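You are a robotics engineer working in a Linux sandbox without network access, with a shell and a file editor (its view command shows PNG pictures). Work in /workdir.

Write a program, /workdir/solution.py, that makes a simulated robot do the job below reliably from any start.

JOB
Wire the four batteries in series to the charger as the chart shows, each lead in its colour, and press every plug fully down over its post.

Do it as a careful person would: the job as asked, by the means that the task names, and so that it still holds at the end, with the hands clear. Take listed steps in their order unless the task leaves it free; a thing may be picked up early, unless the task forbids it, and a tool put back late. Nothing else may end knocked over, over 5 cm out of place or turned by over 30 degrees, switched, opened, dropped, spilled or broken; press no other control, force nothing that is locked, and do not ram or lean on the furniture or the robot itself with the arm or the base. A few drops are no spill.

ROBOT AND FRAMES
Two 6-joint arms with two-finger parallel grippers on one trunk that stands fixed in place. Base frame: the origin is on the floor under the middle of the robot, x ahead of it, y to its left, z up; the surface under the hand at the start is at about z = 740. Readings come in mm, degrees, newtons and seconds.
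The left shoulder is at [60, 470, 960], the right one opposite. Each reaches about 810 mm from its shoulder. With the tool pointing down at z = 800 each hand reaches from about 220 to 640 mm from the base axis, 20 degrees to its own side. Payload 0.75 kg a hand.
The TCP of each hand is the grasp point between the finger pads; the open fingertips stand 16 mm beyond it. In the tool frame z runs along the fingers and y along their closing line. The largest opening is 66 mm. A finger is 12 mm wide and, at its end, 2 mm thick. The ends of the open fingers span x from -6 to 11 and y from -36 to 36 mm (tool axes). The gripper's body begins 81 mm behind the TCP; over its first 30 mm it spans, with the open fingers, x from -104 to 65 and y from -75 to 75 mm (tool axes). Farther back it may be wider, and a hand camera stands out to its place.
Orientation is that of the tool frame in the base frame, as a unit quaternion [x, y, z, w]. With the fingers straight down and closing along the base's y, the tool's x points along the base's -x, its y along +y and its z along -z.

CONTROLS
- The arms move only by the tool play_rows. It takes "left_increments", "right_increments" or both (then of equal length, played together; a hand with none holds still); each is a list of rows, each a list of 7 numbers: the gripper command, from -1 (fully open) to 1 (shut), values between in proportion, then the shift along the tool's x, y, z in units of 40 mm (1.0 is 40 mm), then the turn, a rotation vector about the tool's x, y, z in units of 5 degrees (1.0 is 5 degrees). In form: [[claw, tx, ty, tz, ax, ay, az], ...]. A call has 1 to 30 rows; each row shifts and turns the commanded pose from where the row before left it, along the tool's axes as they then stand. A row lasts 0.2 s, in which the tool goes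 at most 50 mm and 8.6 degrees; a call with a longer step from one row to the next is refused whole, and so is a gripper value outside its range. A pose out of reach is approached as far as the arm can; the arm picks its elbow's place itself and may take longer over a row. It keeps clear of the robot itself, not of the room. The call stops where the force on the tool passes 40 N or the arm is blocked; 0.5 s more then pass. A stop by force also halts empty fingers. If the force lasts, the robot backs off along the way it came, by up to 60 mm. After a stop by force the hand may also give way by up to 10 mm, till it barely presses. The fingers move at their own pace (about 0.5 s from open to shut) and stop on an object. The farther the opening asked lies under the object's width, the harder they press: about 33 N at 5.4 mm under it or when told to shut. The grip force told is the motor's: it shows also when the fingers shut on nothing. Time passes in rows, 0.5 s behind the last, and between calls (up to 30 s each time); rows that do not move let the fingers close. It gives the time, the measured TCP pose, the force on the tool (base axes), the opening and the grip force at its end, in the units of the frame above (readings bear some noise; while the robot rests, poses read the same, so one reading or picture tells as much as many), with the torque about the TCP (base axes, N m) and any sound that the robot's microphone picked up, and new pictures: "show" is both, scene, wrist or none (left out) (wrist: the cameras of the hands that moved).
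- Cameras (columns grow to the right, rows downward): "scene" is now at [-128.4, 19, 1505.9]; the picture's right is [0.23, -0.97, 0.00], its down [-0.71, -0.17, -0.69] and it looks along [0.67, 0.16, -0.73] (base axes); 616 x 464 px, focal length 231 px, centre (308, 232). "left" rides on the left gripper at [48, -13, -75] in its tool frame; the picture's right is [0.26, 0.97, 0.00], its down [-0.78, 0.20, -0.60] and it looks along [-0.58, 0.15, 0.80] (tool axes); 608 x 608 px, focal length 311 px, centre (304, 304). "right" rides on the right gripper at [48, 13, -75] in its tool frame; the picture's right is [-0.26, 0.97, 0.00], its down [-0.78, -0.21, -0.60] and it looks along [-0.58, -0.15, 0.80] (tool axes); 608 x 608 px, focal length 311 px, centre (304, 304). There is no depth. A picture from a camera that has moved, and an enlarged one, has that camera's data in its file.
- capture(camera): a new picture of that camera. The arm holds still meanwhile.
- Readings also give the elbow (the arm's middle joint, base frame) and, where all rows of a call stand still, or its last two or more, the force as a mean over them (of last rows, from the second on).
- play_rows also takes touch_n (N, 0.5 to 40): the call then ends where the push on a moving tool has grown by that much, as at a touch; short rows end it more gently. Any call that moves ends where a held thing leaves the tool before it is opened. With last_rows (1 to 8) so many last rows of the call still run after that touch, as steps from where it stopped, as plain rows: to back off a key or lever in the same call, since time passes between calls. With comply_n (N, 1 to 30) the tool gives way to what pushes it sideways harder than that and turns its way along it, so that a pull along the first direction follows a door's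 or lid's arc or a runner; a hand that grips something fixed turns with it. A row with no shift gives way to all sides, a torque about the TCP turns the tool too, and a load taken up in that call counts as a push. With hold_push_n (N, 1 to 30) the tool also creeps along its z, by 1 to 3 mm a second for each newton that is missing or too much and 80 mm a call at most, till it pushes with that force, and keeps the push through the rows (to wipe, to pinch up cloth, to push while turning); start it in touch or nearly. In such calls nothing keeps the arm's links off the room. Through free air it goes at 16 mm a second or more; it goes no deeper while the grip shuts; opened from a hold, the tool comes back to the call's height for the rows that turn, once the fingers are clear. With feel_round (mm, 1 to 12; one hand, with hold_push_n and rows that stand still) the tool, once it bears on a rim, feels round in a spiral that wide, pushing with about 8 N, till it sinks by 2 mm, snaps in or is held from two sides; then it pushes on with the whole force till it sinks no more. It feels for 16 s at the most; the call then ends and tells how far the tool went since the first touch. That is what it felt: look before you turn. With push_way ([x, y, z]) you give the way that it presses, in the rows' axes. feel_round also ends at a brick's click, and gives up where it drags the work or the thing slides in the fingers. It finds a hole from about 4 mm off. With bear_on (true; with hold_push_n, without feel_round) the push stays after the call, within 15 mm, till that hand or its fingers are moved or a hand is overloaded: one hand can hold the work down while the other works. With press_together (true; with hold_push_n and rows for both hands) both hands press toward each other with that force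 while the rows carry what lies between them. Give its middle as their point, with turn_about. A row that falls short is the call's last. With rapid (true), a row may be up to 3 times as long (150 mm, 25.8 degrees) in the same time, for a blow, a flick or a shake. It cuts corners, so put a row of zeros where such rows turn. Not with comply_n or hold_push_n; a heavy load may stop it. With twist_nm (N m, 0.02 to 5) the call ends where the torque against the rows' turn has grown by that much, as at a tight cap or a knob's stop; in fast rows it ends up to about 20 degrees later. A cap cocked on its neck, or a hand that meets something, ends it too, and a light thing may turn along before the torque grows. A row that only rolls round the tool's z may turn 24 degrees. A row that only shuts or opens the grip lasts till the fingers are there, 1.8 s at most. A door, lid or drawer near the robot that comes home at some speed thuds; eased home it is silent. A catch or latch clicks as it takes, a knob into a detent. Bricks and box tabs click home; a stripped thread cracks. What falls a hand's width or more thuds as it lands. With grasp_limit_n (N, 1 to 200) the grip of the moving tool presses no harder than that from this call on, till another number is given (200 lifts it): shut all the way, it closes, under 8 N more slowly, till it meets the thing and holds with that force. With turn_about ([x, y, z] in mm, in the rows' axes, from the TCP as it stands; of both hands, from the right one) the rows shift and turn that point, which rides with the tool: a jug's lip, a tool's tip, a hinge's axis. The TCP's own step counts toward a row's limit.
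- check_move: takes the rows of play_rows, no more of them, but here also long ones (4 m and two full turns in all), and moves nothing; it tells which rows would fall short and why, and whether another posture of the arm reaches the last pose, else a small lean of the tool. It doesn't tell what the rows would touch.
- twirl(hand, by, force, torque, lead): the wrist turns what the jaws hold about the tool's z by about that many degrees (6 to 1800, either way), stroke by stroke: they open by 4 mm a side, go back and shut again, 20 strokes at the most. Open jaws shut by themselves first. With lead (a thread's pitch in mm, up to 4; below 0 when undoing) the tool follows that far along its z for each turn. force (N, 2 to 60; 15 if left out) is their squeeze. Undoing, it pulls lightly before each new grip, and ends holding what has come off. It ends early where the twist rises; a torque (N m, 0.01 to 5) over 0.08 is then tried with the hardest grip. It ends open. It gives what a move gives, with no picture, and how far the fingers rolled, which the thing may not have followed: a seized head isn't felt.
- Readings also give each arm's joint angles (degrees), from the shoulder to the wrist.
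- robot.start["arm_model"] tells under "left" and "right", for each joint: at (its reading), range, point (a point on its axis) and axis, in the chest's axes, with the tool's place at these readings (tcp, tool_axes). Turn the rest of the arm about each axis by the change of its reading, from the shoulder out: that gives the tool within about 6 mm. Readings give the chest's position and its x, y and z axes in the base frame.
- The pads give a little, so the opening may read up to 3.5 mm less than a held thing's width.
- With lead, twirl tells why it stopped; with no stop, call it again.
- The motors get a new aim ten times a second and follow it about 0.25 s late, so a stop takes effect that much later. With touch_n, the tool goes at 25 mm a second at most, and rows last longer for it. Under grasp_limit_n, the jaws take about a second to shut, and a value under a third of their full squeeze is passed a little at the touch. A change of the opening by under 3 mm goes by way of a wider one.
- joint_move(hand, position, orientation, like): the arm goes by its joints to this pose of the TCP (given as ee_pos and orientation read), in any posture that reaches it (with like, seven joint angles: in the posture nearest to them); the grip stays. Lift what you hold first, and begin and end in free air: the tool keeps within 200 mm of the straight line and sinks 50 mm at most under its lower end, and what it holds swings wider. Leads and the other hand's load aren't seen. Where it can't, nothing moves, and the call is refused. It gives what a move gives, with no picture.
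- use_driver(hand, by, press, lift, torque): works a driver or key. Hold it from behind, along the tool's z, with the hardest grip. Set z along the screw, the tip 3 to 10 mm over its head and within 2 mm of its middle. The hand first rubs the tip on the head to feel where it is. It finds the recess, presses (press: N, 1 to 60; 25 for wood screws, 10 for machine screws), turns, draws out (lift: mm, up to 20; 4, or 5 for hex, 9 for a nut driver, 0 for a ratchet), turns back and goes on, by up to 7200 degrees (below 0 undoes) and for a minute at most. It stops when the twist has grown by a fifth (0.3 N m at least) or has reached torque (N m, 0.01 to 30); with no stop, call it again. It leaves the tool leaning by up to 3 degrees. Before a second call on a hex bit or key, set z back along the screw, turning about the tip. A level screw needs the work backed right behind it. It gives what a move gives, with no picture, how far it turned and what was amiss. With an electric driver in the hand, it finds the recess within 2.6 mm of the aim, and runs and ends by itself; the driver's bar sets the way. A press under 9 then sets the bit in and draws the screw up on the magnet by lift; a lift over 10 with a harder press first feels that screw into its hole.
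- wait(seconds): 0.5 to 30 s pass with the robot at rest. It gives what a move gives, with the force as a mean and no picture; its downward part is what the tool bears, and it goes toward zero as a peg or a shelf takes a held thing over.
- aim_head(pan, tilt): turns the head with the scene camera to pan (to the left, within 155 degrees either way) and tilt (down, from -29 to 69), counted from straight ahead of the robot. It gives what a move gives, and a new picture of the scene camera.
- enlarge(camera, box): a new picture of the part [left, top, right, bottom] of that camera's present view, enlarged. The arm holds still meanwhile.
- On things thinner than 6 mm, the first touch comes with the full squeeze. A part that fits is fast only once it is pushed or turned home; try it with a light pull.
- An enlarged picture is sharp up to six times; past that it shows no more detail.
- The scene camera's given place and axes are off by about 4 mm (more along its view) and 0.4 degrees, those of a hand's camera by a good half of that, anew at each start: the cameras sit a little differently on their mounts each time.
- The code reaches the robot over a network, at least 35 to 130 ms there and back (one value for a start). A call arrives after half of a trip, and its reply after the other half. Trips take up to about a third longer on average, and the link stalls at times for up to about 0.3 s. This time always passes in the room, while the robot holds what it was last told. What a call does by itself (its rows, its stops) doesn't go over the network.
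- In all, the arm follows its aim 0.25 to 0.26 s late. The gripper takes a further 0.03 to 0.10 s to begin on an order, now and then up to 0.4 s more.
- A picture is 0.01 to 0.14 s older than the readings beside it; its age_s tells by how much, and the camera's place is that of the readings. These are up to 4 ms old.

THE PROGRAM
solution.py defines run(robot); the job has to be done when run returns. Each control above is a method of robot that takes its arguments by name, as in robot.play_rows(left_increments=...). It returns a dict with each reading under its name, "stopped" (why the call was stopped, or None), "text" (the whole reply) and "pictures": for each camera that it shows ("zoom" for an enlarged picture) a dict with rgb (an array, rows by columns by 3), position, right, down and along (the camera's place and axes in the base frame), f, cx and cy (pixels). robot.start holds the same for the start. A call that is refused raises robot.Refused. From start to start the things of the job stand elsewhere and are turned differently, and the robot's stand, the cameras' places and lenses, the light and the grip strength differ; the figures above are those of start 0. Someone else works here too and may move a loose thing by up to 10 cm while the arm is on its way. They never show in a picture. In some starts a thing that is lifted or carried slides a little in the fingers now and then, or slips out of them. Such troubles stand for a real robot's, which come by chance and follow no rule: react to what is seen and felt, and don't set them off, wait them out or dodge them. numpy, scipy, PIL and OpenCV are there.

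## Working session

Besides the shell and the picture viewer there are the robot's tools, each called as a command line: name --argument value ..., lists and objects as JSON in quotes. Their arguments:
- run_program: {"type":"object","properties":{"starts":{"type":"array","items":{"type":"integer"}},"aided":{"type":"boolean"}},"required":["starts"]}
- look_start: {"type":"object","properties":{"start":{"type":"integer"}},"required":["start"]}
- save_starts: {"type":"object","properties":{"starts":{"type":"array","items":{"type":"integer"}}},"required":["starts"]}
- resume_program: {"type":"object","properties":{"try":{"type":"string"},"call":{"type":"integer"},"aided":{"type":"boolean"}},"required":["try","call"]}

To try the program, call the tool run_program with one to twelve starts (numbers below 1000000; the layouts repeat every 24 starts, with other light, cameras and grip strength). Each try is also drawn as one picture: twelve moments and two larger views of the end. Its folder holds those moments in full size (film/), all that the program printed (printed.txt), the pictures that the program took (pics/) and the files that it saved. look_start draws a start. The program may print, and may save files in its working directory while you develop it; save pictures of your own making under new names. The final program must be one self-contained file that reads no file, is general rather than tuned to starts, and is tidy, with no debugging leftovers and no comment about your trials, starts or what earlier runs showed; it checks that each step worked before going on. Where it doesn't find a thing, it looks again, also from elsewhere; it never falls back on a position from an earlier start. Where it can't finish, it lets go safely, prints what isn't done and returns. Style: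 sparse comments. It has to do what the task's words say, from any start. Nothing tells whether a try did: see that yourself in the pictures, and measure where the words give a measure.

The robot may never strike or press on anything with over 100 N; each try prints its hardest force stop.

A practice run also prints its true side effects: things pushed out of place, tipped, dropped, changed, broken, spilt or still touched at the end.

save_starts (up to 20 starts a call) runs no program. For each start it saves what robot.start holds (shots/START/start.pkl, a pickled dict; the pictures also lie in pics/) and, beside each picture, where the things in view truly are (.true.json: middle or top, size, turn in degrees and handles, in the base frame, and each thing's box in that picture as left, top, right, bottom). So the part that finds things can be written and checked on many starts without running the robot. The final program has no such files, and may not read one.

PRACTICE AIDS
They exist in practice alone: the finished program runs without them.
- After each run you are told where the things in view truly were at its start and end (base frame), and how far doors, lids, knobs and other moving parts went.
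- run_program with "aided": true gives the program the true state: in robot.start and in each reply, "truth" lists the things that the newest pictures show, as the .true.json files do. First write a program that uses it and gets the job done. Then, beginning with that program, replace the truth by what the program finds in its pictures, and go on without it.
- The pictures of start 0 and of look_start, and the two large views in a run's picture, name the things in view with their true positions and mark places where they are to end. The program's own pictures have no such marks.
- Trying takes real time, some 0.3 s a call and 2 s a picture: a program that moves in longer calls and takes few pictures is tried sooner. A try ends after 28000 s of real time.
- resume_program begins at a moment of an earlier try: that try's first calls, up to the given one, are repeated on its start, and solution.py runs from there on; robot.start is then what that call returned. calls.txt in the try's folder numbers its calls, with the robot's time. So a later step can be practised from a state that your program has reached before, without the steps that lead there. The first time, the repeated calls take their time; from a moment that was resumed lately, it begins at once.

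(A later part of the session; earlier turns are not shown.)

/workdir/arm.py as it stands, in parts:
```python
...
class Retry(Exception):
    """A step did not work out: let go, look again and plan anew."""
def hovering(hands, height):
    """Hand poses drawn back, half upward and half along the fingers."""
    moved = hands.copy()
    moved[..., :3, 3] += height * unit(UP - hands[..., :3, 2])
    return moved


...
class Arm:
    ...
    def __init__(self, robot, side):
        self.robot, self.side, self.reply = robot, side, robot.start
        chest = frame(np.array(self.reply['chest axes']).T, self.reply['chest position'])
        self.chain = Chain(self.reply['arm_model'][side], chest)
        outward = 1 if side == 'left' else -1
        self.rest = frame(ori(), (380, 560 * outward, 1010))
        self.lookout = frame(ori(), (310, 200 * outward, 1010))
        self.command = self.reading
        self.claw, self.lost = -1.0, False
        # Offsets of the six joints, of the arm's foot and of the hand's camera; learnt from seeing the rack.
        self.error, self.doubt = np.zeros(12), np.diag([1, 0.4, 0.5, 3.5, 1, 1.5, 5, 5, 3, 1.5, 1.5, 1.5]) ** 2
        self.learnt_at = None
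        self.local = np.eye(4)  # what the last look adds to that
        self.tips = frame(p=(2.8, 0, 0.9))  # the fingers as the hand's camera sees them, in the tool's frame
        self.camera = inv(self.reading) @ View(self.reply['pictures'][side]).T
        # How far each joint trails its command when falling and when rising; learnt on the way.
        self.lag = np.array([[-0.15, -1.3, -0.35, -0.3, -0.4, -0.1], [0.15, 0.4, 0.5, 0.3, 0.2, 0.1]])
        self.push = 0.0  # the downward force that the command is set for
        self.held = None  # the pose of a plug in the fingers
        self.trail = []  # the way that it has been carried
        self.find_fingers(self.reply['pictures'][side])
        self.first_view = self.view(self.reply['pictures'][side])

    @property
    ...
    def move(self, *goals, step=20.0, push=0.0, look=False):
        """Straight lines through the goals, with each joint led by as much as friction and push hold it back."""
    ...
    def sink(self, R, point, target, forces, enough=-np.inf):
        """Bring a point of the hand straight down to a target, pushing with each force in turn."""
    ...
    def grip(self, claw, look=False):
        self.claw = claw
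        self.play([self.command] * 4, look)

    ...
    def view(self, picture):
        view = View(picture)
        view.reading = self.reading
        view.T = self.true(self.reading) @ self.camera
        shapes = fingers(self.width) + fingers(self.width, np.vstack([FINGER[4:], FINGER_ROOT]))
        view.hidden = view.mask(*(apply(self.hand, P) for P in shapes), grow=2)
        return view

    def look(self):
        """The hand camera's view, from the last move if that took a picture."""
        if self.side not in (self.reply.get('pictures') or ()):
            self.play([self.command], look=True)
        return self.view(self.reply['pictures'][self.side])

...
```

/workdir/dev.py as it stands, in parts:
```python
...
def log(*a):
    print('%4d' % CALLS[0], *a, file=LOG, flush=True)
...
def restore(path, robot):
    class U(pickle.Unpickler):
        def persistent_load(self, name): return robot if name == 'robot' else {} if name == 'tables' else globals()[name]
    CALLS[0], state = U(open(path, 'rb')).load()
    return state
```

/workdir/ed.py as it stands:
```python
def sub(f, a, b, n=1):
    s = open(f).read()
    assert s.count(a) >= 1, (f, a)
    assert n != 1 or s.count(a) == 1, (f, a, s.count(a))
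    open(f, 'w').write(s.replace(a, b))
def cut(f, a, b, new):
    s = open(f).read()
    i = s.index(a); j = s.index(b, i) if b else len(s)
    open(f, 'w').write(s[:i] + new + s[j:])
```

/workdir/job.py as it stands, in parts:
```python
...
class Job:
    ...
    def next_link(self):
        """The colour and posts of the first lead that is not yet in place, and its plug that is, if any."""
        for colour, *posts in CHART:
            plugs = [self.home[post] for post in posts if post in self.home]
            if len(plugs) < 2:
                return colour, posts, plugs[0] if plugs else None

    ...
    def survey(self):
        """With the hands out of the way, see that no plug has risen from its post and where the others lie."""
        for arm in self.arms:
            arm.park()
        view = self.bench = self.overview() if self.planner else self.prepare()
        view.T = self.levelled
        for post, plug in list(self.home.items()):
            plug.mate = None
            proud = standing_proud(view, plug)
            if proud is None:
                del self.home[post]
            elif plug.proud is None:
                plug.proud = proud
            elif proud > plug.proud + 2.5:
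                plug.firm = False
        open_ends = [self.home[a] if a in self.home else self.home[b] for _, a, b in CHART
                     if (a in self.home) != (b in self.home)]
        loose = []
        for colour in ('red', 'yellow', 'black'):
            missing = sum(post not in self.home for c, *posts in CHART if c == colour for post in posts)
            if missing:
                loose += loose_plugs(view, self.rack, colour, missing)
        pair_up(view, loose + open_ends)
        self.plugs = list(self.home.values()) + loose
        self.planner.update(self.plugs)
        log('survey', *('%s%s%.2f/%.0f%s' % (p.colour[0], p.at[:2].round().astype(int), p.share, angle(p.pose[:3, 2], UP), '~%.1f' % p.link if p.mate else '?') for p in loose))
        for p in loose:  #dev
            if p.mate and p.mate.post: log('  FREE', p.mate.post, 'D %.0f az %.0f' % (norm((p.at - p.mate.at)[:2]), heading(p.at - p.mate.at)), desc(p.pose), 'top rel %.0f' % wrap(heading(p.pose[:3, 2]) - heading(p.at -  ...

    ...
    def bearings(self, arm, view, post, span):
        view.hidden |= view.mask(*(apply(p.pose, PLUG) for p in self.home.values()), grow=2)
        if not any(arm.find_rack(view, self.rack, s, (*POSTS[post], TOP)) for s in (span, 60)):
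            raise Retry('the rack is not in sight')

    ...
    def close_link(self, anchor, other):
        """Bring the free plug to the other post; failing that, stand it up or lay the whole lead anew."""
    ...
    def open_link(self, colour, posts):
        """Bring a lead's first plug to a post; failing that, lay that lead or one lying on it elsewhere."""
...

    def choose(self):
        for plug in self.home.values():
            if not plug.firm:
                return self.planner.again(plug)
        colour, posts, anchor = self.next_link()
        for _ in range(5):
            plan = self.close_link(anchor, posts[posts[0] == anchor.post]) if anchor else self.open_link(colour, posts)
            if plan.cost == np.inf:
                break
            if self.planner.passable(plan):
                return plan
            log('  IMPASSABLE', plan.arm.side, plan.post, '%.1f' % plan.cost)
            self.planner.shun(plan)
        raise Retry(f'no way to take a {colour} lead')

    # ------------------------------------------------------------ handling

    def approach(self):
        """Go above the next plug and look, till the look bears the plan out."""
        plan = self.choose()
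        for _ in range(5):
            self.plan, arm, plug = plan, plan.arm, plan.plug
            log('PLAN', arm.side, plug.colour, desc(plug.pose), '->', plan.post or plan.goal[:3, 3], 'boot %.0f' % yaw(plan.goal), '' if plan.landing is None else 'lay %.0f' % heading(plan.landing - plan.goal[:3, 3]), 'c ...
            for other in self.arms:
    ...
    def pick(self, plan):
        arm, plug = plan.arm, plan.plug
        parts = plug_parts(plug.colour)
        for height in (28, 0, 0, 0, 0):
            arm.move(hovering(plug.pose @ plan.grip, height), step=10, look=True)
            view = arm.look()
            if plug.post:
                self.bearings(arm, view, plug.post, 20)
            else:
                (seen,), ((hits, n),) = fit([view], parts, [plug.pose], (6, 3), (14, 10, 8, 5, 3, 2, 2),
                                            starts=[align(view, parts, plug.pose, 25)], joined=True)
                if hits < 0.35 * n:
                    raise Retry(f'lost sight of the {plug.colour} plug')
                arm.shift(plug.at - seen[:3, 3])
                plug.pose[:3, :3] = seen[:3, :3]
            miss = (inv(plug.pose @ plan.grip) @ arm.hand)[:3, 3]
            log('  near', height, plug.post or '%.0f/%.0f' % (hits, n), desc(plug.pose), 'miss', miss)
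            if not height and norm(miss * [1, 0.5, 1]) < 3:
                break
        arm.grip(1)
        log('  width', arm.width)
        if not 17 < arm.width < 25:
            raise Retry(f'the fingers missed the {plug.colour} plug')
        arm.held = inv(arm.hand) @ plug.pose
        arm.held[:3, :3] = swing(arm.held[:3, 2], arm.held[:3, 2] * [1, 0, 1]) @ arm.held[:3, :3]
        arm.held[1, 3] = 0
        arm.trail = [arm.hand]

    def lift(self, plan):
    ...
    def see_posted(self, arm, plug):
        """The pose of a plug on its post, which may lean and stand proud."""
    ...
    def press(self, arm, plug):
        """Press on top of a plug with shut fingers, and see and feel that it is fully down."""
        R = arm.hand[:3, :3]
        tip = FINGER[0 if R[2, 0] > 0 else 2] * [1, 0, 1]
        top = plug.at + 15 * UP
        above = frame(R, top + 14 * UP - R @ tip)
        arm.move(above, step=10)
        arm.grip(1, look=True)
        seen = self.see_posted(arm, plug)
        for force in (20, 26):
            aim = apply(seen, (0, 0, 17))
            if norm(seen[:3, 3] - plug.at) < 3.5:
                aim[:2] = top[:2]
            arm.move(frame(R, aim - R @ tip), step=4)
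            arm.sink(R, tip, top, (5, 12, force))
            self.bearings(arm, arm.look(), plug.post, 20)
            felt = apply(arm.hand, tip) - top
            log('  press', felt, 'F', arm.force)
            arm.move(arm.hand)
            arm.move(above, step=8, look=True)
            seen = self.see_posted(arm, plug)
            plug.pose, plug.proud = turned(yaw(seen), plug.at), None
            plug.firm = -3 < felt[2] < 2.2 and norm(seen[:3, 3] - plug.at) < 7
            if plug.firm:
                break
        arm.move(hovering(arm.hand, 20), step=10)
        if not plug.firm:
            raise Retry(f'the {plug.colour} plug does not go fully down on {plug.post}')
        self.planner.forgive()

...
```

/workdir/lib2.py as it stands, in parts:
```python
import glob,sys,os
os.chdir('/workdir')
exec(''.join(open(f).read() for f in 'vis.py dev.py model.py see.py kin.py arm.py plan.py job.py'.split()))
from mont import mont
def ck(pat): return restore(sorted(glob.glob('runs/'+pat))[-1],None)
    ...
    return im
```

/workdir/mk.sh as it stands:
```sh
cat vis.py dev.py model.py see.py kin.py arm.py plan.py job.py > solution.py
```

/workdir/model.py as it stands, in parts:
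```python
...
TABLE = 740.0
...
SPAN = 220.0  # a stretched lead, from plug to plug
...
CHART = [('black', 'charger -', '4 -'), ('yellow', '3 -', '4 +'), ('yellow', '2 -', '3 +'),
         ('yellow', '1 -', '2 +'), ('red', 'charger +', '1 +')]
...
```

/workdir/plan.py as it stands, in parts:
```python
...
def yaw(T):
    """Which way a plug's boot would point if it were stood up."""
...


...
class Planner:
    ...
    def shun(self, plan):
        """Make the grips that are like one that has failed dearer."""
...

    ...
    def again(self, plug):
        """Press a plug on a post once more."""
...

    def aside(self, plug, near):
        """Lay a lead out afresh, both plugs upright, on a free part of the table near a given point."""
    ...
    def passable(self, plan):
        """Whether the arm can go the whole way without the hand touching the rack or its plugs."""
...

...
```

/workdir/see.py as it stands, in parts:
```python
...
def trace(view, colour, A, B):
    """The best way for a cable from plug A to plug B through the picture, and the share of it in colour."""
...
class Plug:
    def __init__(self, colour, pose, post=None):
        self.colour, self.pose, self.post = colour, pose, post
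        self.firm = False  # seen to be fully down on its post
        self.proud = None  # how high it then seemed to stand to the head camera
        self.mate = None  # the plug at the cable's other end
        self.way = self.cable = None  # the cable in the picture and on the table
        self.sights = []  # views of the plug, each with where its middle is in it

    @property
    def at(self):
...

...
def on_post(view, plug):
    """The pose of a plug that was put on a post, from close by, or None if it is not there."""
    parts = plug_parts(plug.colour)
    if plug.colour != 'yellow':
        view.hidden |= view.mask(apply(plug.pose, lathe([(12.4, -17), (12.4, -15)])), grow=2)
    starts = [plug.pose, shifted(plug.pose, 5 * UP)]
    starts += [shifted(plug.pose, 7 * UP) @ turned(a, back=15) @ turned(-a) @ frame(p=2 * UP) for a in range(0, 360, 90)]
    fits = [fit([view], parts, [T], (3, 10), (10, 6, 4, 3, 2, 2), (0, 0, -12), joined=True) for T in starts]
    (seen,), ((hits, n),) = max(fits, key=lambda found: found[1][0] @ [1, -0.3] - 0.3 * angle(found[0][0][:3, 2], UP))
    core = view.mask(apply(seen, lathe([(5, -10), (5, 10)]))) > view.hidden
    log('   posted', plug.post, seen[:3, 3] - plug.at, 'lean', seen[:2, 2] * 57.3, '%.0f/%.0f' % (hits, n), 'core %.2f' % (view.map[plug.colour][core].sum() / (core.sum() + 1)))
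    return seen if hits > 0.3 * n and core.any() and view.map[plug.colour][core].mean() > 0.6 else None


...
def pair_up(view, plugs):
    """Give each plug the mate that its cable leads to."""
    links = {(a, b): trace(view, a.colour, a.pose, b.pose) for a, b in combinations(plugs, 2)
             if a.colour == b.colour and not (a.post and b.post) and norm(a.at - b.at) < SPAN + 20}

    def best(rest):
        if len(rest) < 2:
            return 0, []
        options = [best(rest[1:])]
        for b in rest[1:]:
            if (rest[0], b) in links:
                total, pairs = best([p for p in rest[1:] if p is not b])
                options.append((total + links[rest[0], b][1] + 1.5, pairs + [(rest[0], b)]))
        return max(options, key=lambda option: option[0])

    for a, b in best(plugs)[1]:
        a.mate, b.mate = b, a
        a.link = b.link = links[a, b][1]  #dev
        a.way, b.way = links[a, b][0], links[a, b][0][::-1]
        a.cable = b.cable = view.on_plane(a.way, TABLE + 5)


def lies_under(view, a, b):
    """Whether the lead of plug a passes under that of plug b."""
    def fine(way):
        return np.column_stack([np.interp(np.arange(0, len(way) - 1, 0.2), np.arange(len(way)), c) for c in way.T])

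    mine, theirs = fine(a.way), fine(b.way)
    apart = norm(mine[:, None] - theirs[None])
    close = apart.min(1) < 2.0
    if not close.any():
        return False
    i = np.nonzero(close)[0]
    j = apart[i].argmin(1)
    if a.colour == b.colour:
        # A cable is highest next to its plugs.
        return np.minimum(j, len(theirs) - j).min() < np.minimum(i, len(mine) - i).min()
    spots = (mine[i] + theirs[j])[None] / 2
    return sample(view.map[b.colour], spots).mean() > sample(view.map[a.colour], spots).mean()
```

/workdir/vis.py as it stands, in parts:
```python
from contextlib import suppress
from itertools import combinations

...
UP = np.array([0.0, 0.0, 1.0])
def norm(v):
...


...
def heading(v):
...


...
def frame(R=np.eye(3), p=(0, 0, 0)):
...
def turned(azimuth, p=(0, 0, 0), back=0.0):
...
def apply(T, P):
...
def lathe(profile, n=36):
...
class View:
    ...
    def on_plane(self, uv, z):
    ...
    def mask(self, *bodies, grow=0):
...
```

```bash
cd /workdir; export OMP_NUM_THREADS=1 OPENBLAS_NUM_THREADS=1; (python3 t22.py 0,1,2,3,4,5,6,7,9,10 > d1.txt 2>&1 &  python3 t22.py 11,12,13,15,16,18,19,21,22,23 > d2.txt 2>&1; wait); cat d1.txt d2.txt
```

```text
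0 67s r4- 5 | rC- 4 | r3- 6 | r4+ 12 | r2- 8 | rSTAND 10 | r3+ 6 | l1- 6 | l2+ 5 | lC+ 5 | l1+ 10
1 55s r4- 4 | rC- 4 | r3- 5 | r4+ 6 | r2- 9 | rSTAND 11 | r3+ 4 | l1- 6 | l2+ 2 | lC+ 5 | lSTAND 14 | l1+ 2
2 39s r4- 4 | rC- 4 | r3- 6 | r4+ 6 | l2- 9 | r3+ 6 | l1- 6 | l2+ 4 | lC+ 5 | l1+ 5
3 45s r4- 5 | rC- 4 | r3- 6 | r4+ 5 | l2- 9 | rSTAND 11 | r3+ 6 | l1- 5 | l2+ 4 | lC+ 5 | l1+ 6
4 47s r4- 5 | rC- 4 | r3- 5 | r4+ 5 | l2- 8 | r3+ 6 | l1- 6 | l2+ 3 | lC+ 5 | l1+ 3
5 48s r4- 5 | rC- 4 | r3- 5 | r4+ 10 | r2- 9 | rSTAND 10 | r3+ 5 | l1- 6 | l2+ 4 | lC+ 5 | l1+ 5
6 43s r4- 5 | rC- 5 | r3- 5 | r4+ 5 | l2- 9 | r3+ 6 | l1- 6 | l2+ 5 | lC+ 5 | lSTAND 16 | l1+ 4
7 45s r4- 4 | rC- 4 | r3- 5 | r4+ 7 | r2- 9 | rSTAND 11 | r3+ 4 | l1- 5 | l2+ 5 | lC+ 5 | l1+ 5
9 46s r4- 4 | rC- 4 | r3- 5 | r4+ 5 | r2- 9 | rSTAND 10 | r3+ 5 | l1- 6 | l2+ 5 | lC+ 5 | l1+ 3
10 51s r4- 4 | rC- 5 | r3- 9 | r3- 13RELAY | r4+ 5 | r2- 8 | rSTAND 10 | r3+ 5 | l1- 6 | l2+ 5 | lC+ 5 | l1+ 3
11 61s r4- 4 | rC- 4 | r3- 7 | r4+ 12 | l2- 8 | r3+ 5 | l1- 6 | l2+ 5 | lC+ 5 | l1+ 10
12 52s r4- 5 | rC- 4 | r3- 6 | r4+ 10 | l2- 9 | rSTAND 13 | r3+ 5 | l1- 6 | l2+ 3 | lC+ 5 | lSTAND 14 | l1+ 2
13 45s r4- 5 | rC- 4 | r3- 5 | r4+ 6 | r2- 9 | rSTAND 10 | r3+ 5 | l1- 6 | l2+ 4 | lC+ 5 | l1+ 5
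15 38s r4- 8 | rC- 5 | r3- 5 | r4+ 7 | l2- 9 | r3+ 5 | l1- 6 | l2+ 4 | lC+ 5 | l1+ 6
16 50s r4- 5 | rC- 4 | r3- 5 | r4+ 5 | l2- 10 | r3+ 6 | l1- 6 | l2+ 3 | lC+ 5 | l1+ 3
18 52s r4- 7 | rC- 6 | r3- 4 | r4+ 10 | r2- 9 | rSTAND 10 | r3+ 4 | l1- 6 | l2+ 4 | lC+ 5 | l1+ 5
19 47s r4- 5 | rC- 5 | r3- 4 | r4+ 5 | l2- 8 | r3+ 6 | l1- 6 | l2+ 5 | lC+ 5 | lSTAND 16 | l1+ 4
21 49s r4- 5 | rC- 4 | r3- 5 | r4+ 7 | r2- 8 | rSTAND 11 | r3+ 4 | l1- 6 | l2+ 5 | lC+ 5 | l1+ 5
22 40s rC- 4 | r4- 4 | r3- 5 | r4+ 5 | l2- 9 | r3+ 8 | l1- 6 | l2+ 5 | lC+ 5 | l1+ 3
23 43s r4- 5 | rC- 5 | r3- 4 | r4+ 11 | l2- 9 | r3+ 10 | l1- 6 | l2+ 6 | lC+ 5 | lSTAND 16 | l1+ 4
```

View /workdir/viz/dry_14.png

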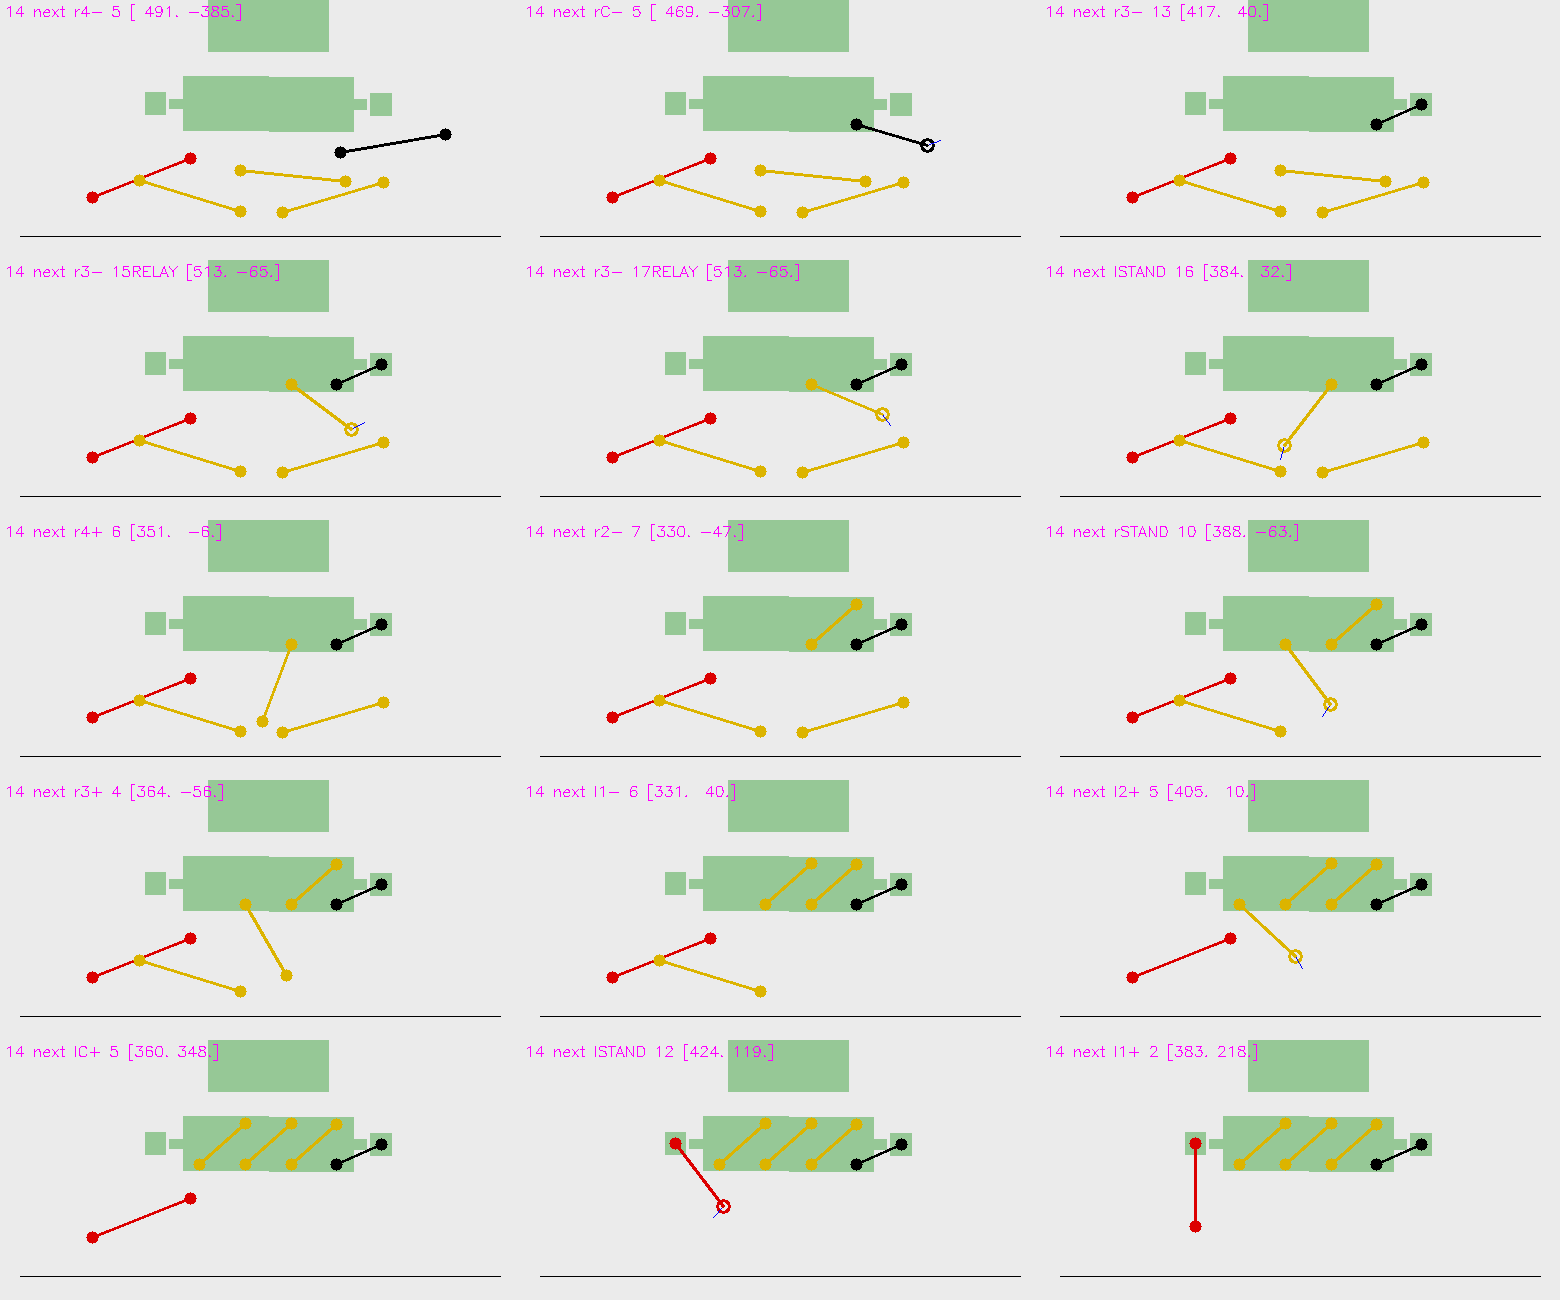

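```bash
cd /workdir; cat > t27.py <<'E'
exec(open('lib2.py').read())
for f in sorted(glob.glob('runs/03[3-5]*/ck_*_plan*')):
    job=restore(f,None)[0]; view=job.bench; out=[]
    for colour,*posts in CHART:
        if colour=='yellow' and all(p in job.home for p in posts):
            for post in posts:
                a=job.home[post]
                s=[(trace(view,colour,a.pose,b.pose)[1],getattr(b,'link',0) if b.mate else 0) for b in job.plugs if not b.post and b.colour==colour and norm(a.at-b.at)<SPAN+20]
                if s: out.append('%s %.2f(%.2f)'%(post,*max(s)))
            out.append('self %.2f;'%trace(view,colour,job.home[posts[0]].pose,job.home[posts[1]].pose)[1])
    if out: print(f[5:-9],*out)
E
python3 t27.py
```

```text
033_start52/ck_0174 3 - 0.12(0.95) 4 + -0.68(0.95) self 0.85;
033_start52/ck_0204 3 - -0.21(0.97) 4 + 0.27(0.97) self 0.85;
033_start52/ck_0235 self 0.85; 2 - -0.60(0.63) self 0.51;
033_start52/ck_0269 3 - -0.37(0.97) self 0.85; 2 - 0.10(0.97) self 0.51;
033_start52/ck_0289 3 - -0.32(0.97) self 0.85; 2 - 0.24(0.97) self 0.51;
033_start52/ck_0320 self 0.85; self 0.51; self 0.93;
033_start52/ck_0336 self 0.85; self 0.51; self 0.93;
033_start52/ck_0361 self 0.85; self 0.52; self 0.93;
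033_start52/ck_0393 self 0.85; self 0.51; self 0.93;
034_start53/ck_0162 3 - 0.12(0.95) 4 + -0.54(0.95) self 0.97;
034_start53/ck_0195 3 - 0.53(0.97) 4 + 0.27(0.97) self 0.97;
034_start53/ck_0224 3 - -0.34(0.95) self 0.97; 2 - 0.08(0.95) self 0.52;
034_start53/ck_0257 3 - -0.21(0.96) self 0.97; 2 - 0.15(0.96) self 0.52;
034_start53/ck_0292 self 0.97; self 0.52; self 0.96;
034_start53/ck_0324 self 0.97; self 0.52; self 0.96;
034_start53/ck_0342 self 0.97; self 0.52; self 0.96;
034_start53/ck_0359 self 0.97; self 0.52; self 0.96;
035_start62/ck_0275 3 - 0.04(0.94) self -0.18;
035_start62/ck_0310 3 - 0.34(0.97) 4 + 0.84(0.97) self -0.18;
035_start62/ck_0340 3 - -0.97(0.95) self -0.18; 2 - -0.45(0.95) self 0.24;
035_start62/ck_0373 3 - -0.51(0.96) self -0.18; 2 - -0.13(0.96) self 0.24;
035_start62/ck_0406 self -0.18; self 0.24; self 0.95;
035_start62/ck_0451 self -0.18; self 0.24; self 0.95;
035_start62/ck_0466 self -0.18; self 0.24; self 0.95;
035_start65/ck_0293 3 - 0.19(0.94) 4 + -0.05(0.94) self 0.18;
035_start65/ck_0338 3 - 0.64(0.82) 4 + 0.63(0.97) self 0.18;
035_start65/ck_0390 3 - 0.62(0.83) 4 + 0.51(0.97) self 0.21;
035_start65/ck_0426 3 - 0.57(0.83) 4 + -0.09(0.97) self 0.21;
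035_start65/ck_0460 3 - 0.46(0.64) 4 + 0.29(0.64) self 0.21; 2 - 0.97(0.64) 3 + 0.98(0.64) self -0.50;
035_start65/ck_0477 3 - 0.39(0.00) self 0.21; 2 - 0.97(0.00) self -0.19;
035_start65/ck_0492 3 - 0.40(0.00) self 0.21; 2 - 0.96(0.00) self -0.23;
035_start65/ck_0506 self 0.21; self -0.35;
035_start65/ck_0513 self 0.18; self -0.33;
035_start65/ck_0520 self 0.18; self -0.33;
035_start65/ck_0527 self 0.18; self -0.33;
```

```bash
cd /workdir; python3 - <<'E'
from ed import *
sub('see.py','''        self.mate = None  # the plug at the cable's other end
''','''        self.mate = None  # the plug at the cable's other end
        self.link = 0.0  # how plainly that cable is seen
        self.lead = None  # a token that it has shared with its mate so far
''')
cut('see.py','''    links = {(a, b): trace(''','''def lies_under''','''    links = {(a, b): trace(view, a.colour, a.pose, b.pose) for a, b in combinations(plugs, 2)
             if a.colour == b.colour and not (a.post and b.post) and norm(a.at - b.at) < SPAN + 20}

    def best(rest):
        if len(rest) < 2:
            return 0, []
        a, options = rest[0], [best(rest[1:])]
        for b in rest[1:]:
            if (a, b) in links:
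                total, pairs = best([p for p in rest[1:] if p is not b])
                known = (0.3 if a.lead is b.lead else -0.3) if a.lead and b.lead else 0
                options.append((total + links[a, b][1] + known + 1.5, pairs + [(a, b)]))
        return max(options, key=lambda option: option[0])

    for a, b in best(plugs)[1]:
        a.mate, b.mate = b, a
        a.lead = b.lead = object()
        a.link = b.link = links[a, b][1]
        a.way, b.way = links[a, b][0], links[a, b][0][::-1]
        a.cable = b.cable = view.on_plane(a.way, TABLE + 5)


''')
sub('see.py','''    core = view.mask(apply(seen, lathe([(5, -10), (5, 10)]))) > view.hidden
''','''    if hits < 0.4 * n:
        seen = plug.pose
    core = view.mask(apply(seen, lathe([(5, -10), (5, 10)]))) > view.hidden
''')
sub('see.py','return seen if hits > 0.3 * n and core.any() and','return seen if core.any() and')
sub('job.py','''        pair_up(view, loose + open_ends)
''','''        for plug in loose:
            plug.lead = next((p.lead for p in self.plugs if p.colour == plug.colour and norm(p.at - plug.at) < 12), None)
        pair_up(view, loose + open_ends)
''')
cut('job.py','''    def choose(self):''','''    # ------------------------------------------------------------ handling''','''    def miswired(self):
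        """The later plug of a link, if the cable from one of its posts turns out to end in a loose plug."""
        for colour, *posts in CHART:
            if all(post in self.home for post in posts):
                for plug, post in product((p for p in self.plugs if p.colour == colour and not p.post), posts):
                    if trace(self.bench, colour, self.home[post].pose, plug.pose)[1] > max(0.85, plug.link + 0.15):
                        return self.home[posts[1]]

    def choose(self):
        for plug in self.home.values():
            if not plug.firm:
                return self.planner.again(plug)
        colour, posts, anchor = self.next_link()
        stray = self.miswired()
        for _ in range(5):
            if stray:
                plan = self.planner.aside(stray, stray.at * [0.65, 1, 1])
            elif anchor:
                plan = self.close_link(anchor, posts[posts[0] == anchor.post])
            else:
                plan = self.open_link(colour, posts)
            if plan.cost == np.inf:
                break
            if self.planner.passable(plan):
                return plan
            log('  IMPASSABLE', plan.arm.side, plan.post, '%.1f' % plan.cost)
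            self.planner.shun(plan)
        raise Retry(f'no way to take a {colour} lead')

''')
sub('vis.py','import combinations','import combinations, product')
cut('job.py','''        above = frame(R, top + 14 * UP - R @ tip)
''','''        if not plug.firm:
            raise Retry(f'the {plug.colour} plug does not go fully''','''        for force in (20, 26, 26):
            arm.move(frame(R, top + 14 * UP - R @ tip), step=10)
            arm.grip(1, look=True)
            seen = self.see_posted(arm, plug)
            aim = apply(seen, (0, 0, 17))
            if norm(seen[:3, 3] - plug.at) < 3.5:
                aim[:2] = top[:2]
            for _ in range(3):
                arm.move(frame(R, aim - R @ tip), step=4)
                if norm((apply(arm.hand, tip) - aim)[:2]) < 2.5:
                    break
            arm.sink(R, tip, top, (5, 12, force), -5)
            self.bearings(arm, arm.look(), plug.post, 20)
            felt = apply(arm.hand, tip) - top
            log('  press', felt, 'F', arm.force)
            plug.pose, plug.proud = turned(yaw(seen), plug.at), None
            plug.firm = -3 < felt[2] < 2.2 and norm(felt[:2]) < 9
            arm.move(arm.hand)
            if plug.firm:
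                break
        arm.move(hovering(arm.hand, 30), step=15)
''')
sub('job.py','''        arm.trail = [arm.hand]
''','''        arm.trail, arm.free_lag = [arm.hand], arm.lag.copy()
''')
sub('arm.py','''        self.push = 0.0  # the downward''','''        self.free_lag = None  # the same before a cable began to pull
        self.push = 0.0  # the downward''')
sub('arm.py','''        self.held = None
        if self.push:
''','''        self.held = None
        if self.free_lag is not None:
            self.lag, self.free_lag = self.free_lag, None
        if self.push:
''')
E
cat > t28.py <<'E'
# re-run the survey + choose on saved pictures of a run, in order
exec(open('lib2.py').read())
prev=None
for pat in sys.argv[1:]:
    job=ck(pat)[0]
    for p in job.plugs: p.__dict__.setdefault('link',0); p.lead=None
    job.planner.tables={}
    t=time.time(); p=job.choose()
    print(pat,'%.0fs'%(time.time()-t),p.arm.side,p.plug.colour,p.plug.at.round(),p.plug.post,'->',p.post or p.goal[:3,3].round(),'boot %.0f'%yaw(p.goal),'' if p.landing is None else 'lay %.0f'%heading(p.landing-p.goal[:3,3]),'cost %.1f'%p.cost, 'az %.0f tilt %.0f' % (heading(-p.grip[:3, 0]), np.degrees(np.arcsin(-p.grip[2, 0]))))
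E
python3 t28.py 035_start65/ck_00{06,42}_plan* 035_start65/ck_0{106,220,256,293,338,460}_plan* 035_start62/ck_0{071,105,244,275}_plan*
```

```text
035_start65/ck_0006_plan* 9s right black [ 449. -452.  756.] None -> 4 - boot -70 lay -115 cost 5.2 az 180 tilt 30
035_start65/ck_0042_plan* 9s right black [ 551. -244.  850.] charger - -> charger - boot -60 lay -105 cost 9.9 az 180 tilt 25
035_start65/ck_0106_plan* 8s right black [ 551. -244.  850.] charger - -> charger - boot -60 lay -105 cost 9.7 az 180 tilt 30
035_start65/ck_0220_plan* 5s right yellow [327. -47. 755.] None -> 3 - boot -100 lay -145 cost 6.4 az 180 tilt 30
035_start65/ck_0256_plan* 1s right yellow [ 433. -203.  751.] None -> 4 + boot -150  cost 6.0 az -120 tilt 50
035_start65/ck_0293_plan* 6s right yellow [ 418. -125.  755.] None -> 2 - boot -180 lay -135 cost 10.0 az -150 tilt 35
035_start65/ck_0338_plan* 7s left yellow [507.  39. 850.] 2 - -> 2 - boot -110 lay -155 cost 13.4 az 10 tilt 35
035_start65/ck_0460_plan* 1s right yellow [592. -56. 850.] 3 + -> [ 395. -350.  757.] boot 90 lay 90 cost 2.4 az -160 tilt 40
035_start62/ck_0071_plan* 5s right yellow [412.  33. 755.] None -> 3 - boot -100 lay -145 cost 9.5 az 180 tilt 30
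035_start62/ck_0105_plan* 2s right yellow [ 424. -188.  751.] None -> 4 + boot 170  cost 11.5 az -80 tilt 50
035_start62/ck_0244_plan* 1s right yellow [ 383. -141.  751.] None -> 4 + boot 170  cost 4.8 az -80 tilt 50
035_start62/ck_0275_plan* 6s right yellow [325. -53. 755.] None -> 2 - boot -180 lay -135 cost 7.1 az -160 tilt 40
```

```bash
cd /workdir; sh mk.sh; python3 -m pyflakes solution.py 2>&1 | head
```

```text
python3.13: No module named pyflakes
```

run_program --starts '[86,89,56,58]'

```text
start 86: the program ran to its end; ended at 697 s after 346 calls; force stops 0; side effects: none; picture: runs/036_start86/film.png
truly, at the start (base frame, mm): red lead middle [401.0, 248.0, 746.0]; red plug middle [358.0, 344.0, 755.0], turned -69.0 degrees; red plug middle [435.0, 148.0, 755.0], turned 111.0 degrees; yellow lead middle [355.0, 146.0, 746.0]; yellow plug middle [390.0, 246.0, 755.0], turned -107.0 degrees; yellow plug middle [328.0, 44.0, 755.0], turned 73.0 degrees; yellow lead middle [406.0, -69.0, 746.0]; yellow plug middle [413.0, 36.0, 755.0], turned -96.0 degrees; yellow plug middle [390.0, -174.0, 755.0], turned 84.0 degrees; yellow lead middle [352.0, -153.0, 746.0]; yellow plug middle [327.0, -51.0, 755.0], turned -74.0 degrees; yellow plug middle [387.0, -253.0, 755.0], turned 106.0 degrees; black lead middle [473.0, -276.0, 746.0]; black plug middle [450.0, -173.0, 755.0], turned -80.0 degrees; black plug middle [486.0, -381.0, 755.0], turned 100.0 degrees
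truly, at the end (base frame, mm): red lead middle [520.0, 174.0, 842.0]; red plug middle [551.0, 226.0, 850.0], turned 171.0 degrees; red plug middle [593.0, 132.0, 850.0], turned -177.0 degrees; yellow lead middle [513.0, 69.0, 841.0]; yellow plug middle [593.0, 35.0, 850.0], turned -149.0 degrees; yellow plug middle [509.0, 132.0, 850.0], turned -179.0 degrees; yellow lead middle [547.0, -114.0, 845.0]; yellow plug middle [513.0, -62.0, 850.0], turned -96.0 degrees; yellow plug middle [593.0, -150.0, 850.0], turned 144.0 degrees; yellow lead middle [535.0, -22.0, 853.0]; yellow plug middle [512.0, 33.0, 850.0], turned -103.0 degrees; yellow plug middle [593.0, -57.0, 850.0], turned 170.0 degrees; black lead middle [533.0, -203.0, 820.0]; black plug middle [552.0, -242.0, 850.0], turned 138.0 degrees; black plug middle [514.0, -157.0, 850.0], turned -71.0 degrees
Starting the step anew: the right arm stopped: stopped in row 7 (right hand): the held thing left the tool; the commanded pose is now the measured one
All plugs are down on their posts.

start 89: the program ran to its end; ended at 687 s after 323 calls; force stops 0; side effects: none; picture: runs/036_start89/film.png
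truly, at the start (base frame, mm): red lead middle [362.0, 203.0, 746.0]; red plug middle [335.0, 305.0, 755.0], turned -78.0 degrees; red plug middle [380.0, 99.0, 755.0], turned 102.0 degrees; yellow lead middle [336.0, 151.0, 746.0]; yellow plug middle [355.0, 255.0, 755.0], turned -98.0 degrees; yellow plug middle [326.0, 46.0, 755.0], turned 82.0 degrees; yellow lead middle [433.0, -16.0, 746.0]; yellow plug middle [433.0, 89.0, 755.0], turned -92.0 degrees; yellow plug middle [425.0, -121.0, 755.0], turned 88.0 degrees; yellow lead middle [358.0, -154.0, 746.0]; yellow plug middle [334.0, -51.0, 755.0], turned -74.0 degrees; yellow plug middle [392.0, -254.0, 755.0], turned 106.0 degrees; black lead middle [454.0, -343.0, 746.0]; black plug middle [445.0, -238.0, 755.0], turned -88.0 degrees; black plug middle [453.0, -449.0, 755.0], turned 92.0 degrees
truly, at the end (base frame, mm): red lead middle [436.0, 74.0, 792.0]; red plug middle [452.0, 125.0, 755.0], turned -55.0 degrees; red plug middle [450.0, 8.0, 753.0], turned 154.0 degrees; yellow lead middle [505.0, 75.0, 845.0]; yellow plug middle [592.0, 38.0, 850.0], turned 179.0 degrees; yellow plug middle [509.0, 132.0, 850.0], turned -169.0 degrees; yellow lead middle [518.0, -30.0, 843.0]; yellow plug middle [594.0, -61.0, 850.0], turned -132.0 degrees; yellow plug middle [509.0, 37.0, 850.0], turned -173.0 degrees; yellow lead middle [522.0, -149.0, 845.0]; yellow plug middle [512.0, -62.0, 850.0], turned -102.0 degrees; yellow plug middle [594.0, -155.0, 850.0], turned -140.0 degrees; black plug middle [551.0, -243.0, 850.0], turned 153.0 degrees; black plug middle [514.0, -157.0, 850.0], turned -72.0 degrees
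Starting the step anew: the right arm stopped: stopped in row 8 (right hand): the held thing left the tool; the commanded pose is now the measured one
Starting the step anew: the right arm cannot go that way
Starting the step anew: no way to take a red lead
Starting the step anew: no way to take a red lead
Starting the step anew: no way to take a red lead
Starting the step anew: no way to take a red lead
Starting the step anew: no way to take a red lead
Starting the step anew: no way to take a red lead
Not done: no plug is known to be fully down on charger +, 1 +

start 56: the program ran to its end; ended at 777 s after 363 calls; force stops 0; side effects: none; picture: runs/036_start56/film.png
truly, at the start (base frame, mm): red lead middle [426.0, 254.0, 746.0]; red plug middle [399.0, 356.0, 755.0], turned -78.0 degrees; red plug middle [443.0, 150.0, 755.0], turned 102.0 degrees; yellow lead middle [351.0, 193.0, 746.0]; yellow plug middle [370.0, 296.0, 755.0], turned -98.0 degrees; yellow plug middle [340.0, 87.0, 755.0], turned 82.0 degrees; yellow lead middle [399.0, -57.0, 746.0]; yellow plug middle [407.0, 48.0, 755.0], turned -96.0 degrees; yellow plug middle [384.0, -162.0, 755.0], turned 84.0 degrees; yellow lead middle [412.0, -222.0, 746.0]; yellow plug middle [438.0, -120.0, 755.0], turned -102.0 degrees; yellow plug middle [396.0, -326.0, 755.0], turned 78.0 degrees; black lead middle [408.0, -324.0, 746.0]; black plug middle [388.0, -221.0, 755.0], turned -81.0 degrees; black plug middle [420.0, -429.0, 755.0], turned 99.0 degrees
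truly, at the end (base frame, mm): red lead middle [519.0, 173.0, 846.0]; red plug middle [551.0, 225.0, 850.0], turned 178.0 degrees; red plug middle [592.0, 132.0, 850.0], turned -178.0 degrees; yellow lead middle [542.0, -2.0, 844.0]; yellow plug middle [511.0, 33.0, 850.0], turned -110.0 degrees; yellow plug middle [595.0, -54.0, 850.0], turned 123.0 degrees; yellow lead middle [522.0, -123.0, 840.0]; yellow plug middle [593.0, -152.0, 850.0], turned 169.0 degrees; yellow plug middle [512.0, -62.0, 850.0], turned -102.0 degrees; yellow lead middle [508.0, 86.0, 846.0]; yellow plug middle [509.0, 134.0, 851.0], turned 157.0 degrees; yellow plug middle [593.0, 38.0, 850.0], turned 169.0 degrees; black lead middle [522.0, -203.0, 851.0]; black plug middle [551.0, -243.0, 850.0], turned 156.0 degrees; black plug middle [511.0, -157.0, 850.0], turned -111.0 degrees
Starting the step anew: the right arm stopped: stopped in row 3 (right hand): the held thing left the tool; the commanded pose is now the measured one
All plugs are down on their posts.

start 58: the program ran to its end; ended at 656 s after 323 calls; force stops 0; side effects: none; picture: runs/036_start58/film.png
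truly, at the start (base frame, mm): red lead middle [427.0, 280.0, 746.0]; red plug middle [454.0, 382.0, 755.0], turned -107.0 degrees; red plug middle [391.0, 181.0, 755.0], turned 73.0 degrees; yellow lead middle [363.0, 199.0, 746.0]; yellow plug middle [362.0, 305.0, 755.0], turned -87.0 degrees; yellow plug middle [373.0, 94.0, 755.0], turned 93.0 degrees; yellow lead middle [414.0, -39.0, 746.0]; yellow plug middle [439.0, 63.0, 755.0], turned -106.0 degrees; yellow plug middle [380.0, -139.0, 755.0], turned 74.0 degrees; yellow lead middle [366.0, -129.0, 746.0]; yellow plug middle [403.0, -30.0, 755.0], turned -108.0 degrees; yellow plug middle [338.0, -231.0, 755.0], turned 72.0 degrees; black lead middle [399.0, -312.0, 746.0]; black plug middle [415.0, -208.0, 755.0], turned -101.0 degrees; black plug middle [373.0, -415.0, 755.0], turned 79.0 degrees
truly, at the end (base frame, mm): red lead middle [519.0, 172.0, 847.0]; red plug middle [551.0, 225.0, 850.0], turned -179.0 degrees; red plug middle [592.0, 132.0, 850.0], turned -179.0 degrees; yellow lead middle [505.0, 76.0, 841.0]; yellow plug middle [509.0, 132.0, 850.0], turned -173.0 degrees; yellow plug middle [593.0, 39.0, 850.0], turned 166.0 degrees; yellow lead middle [543.0, -118.0, 845.0]; yellow plug middle [513.0, -62.0, 850.0], turned -94.0 degrees; yellow plug middle [593.0, -151.0, 850.0], turned 157.0 degrees; yellow lead middle [533.0, -31.0, 861.0]; yellow plug middle [512.0, 33.0, 850.0], turned -100.0 degrees; yellow plug middle [593.0, -57.0, 850.0], turned 176.0 degrees; black lead middle [524.0, -206.0, 821.0]; black plug middle [552.0, -242.0, 850.0], turned 141.0 degrees; black plug middle [513.0, -157.0, 850.0], turned -91.0 degrees
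All plugs are down on their posts.
```

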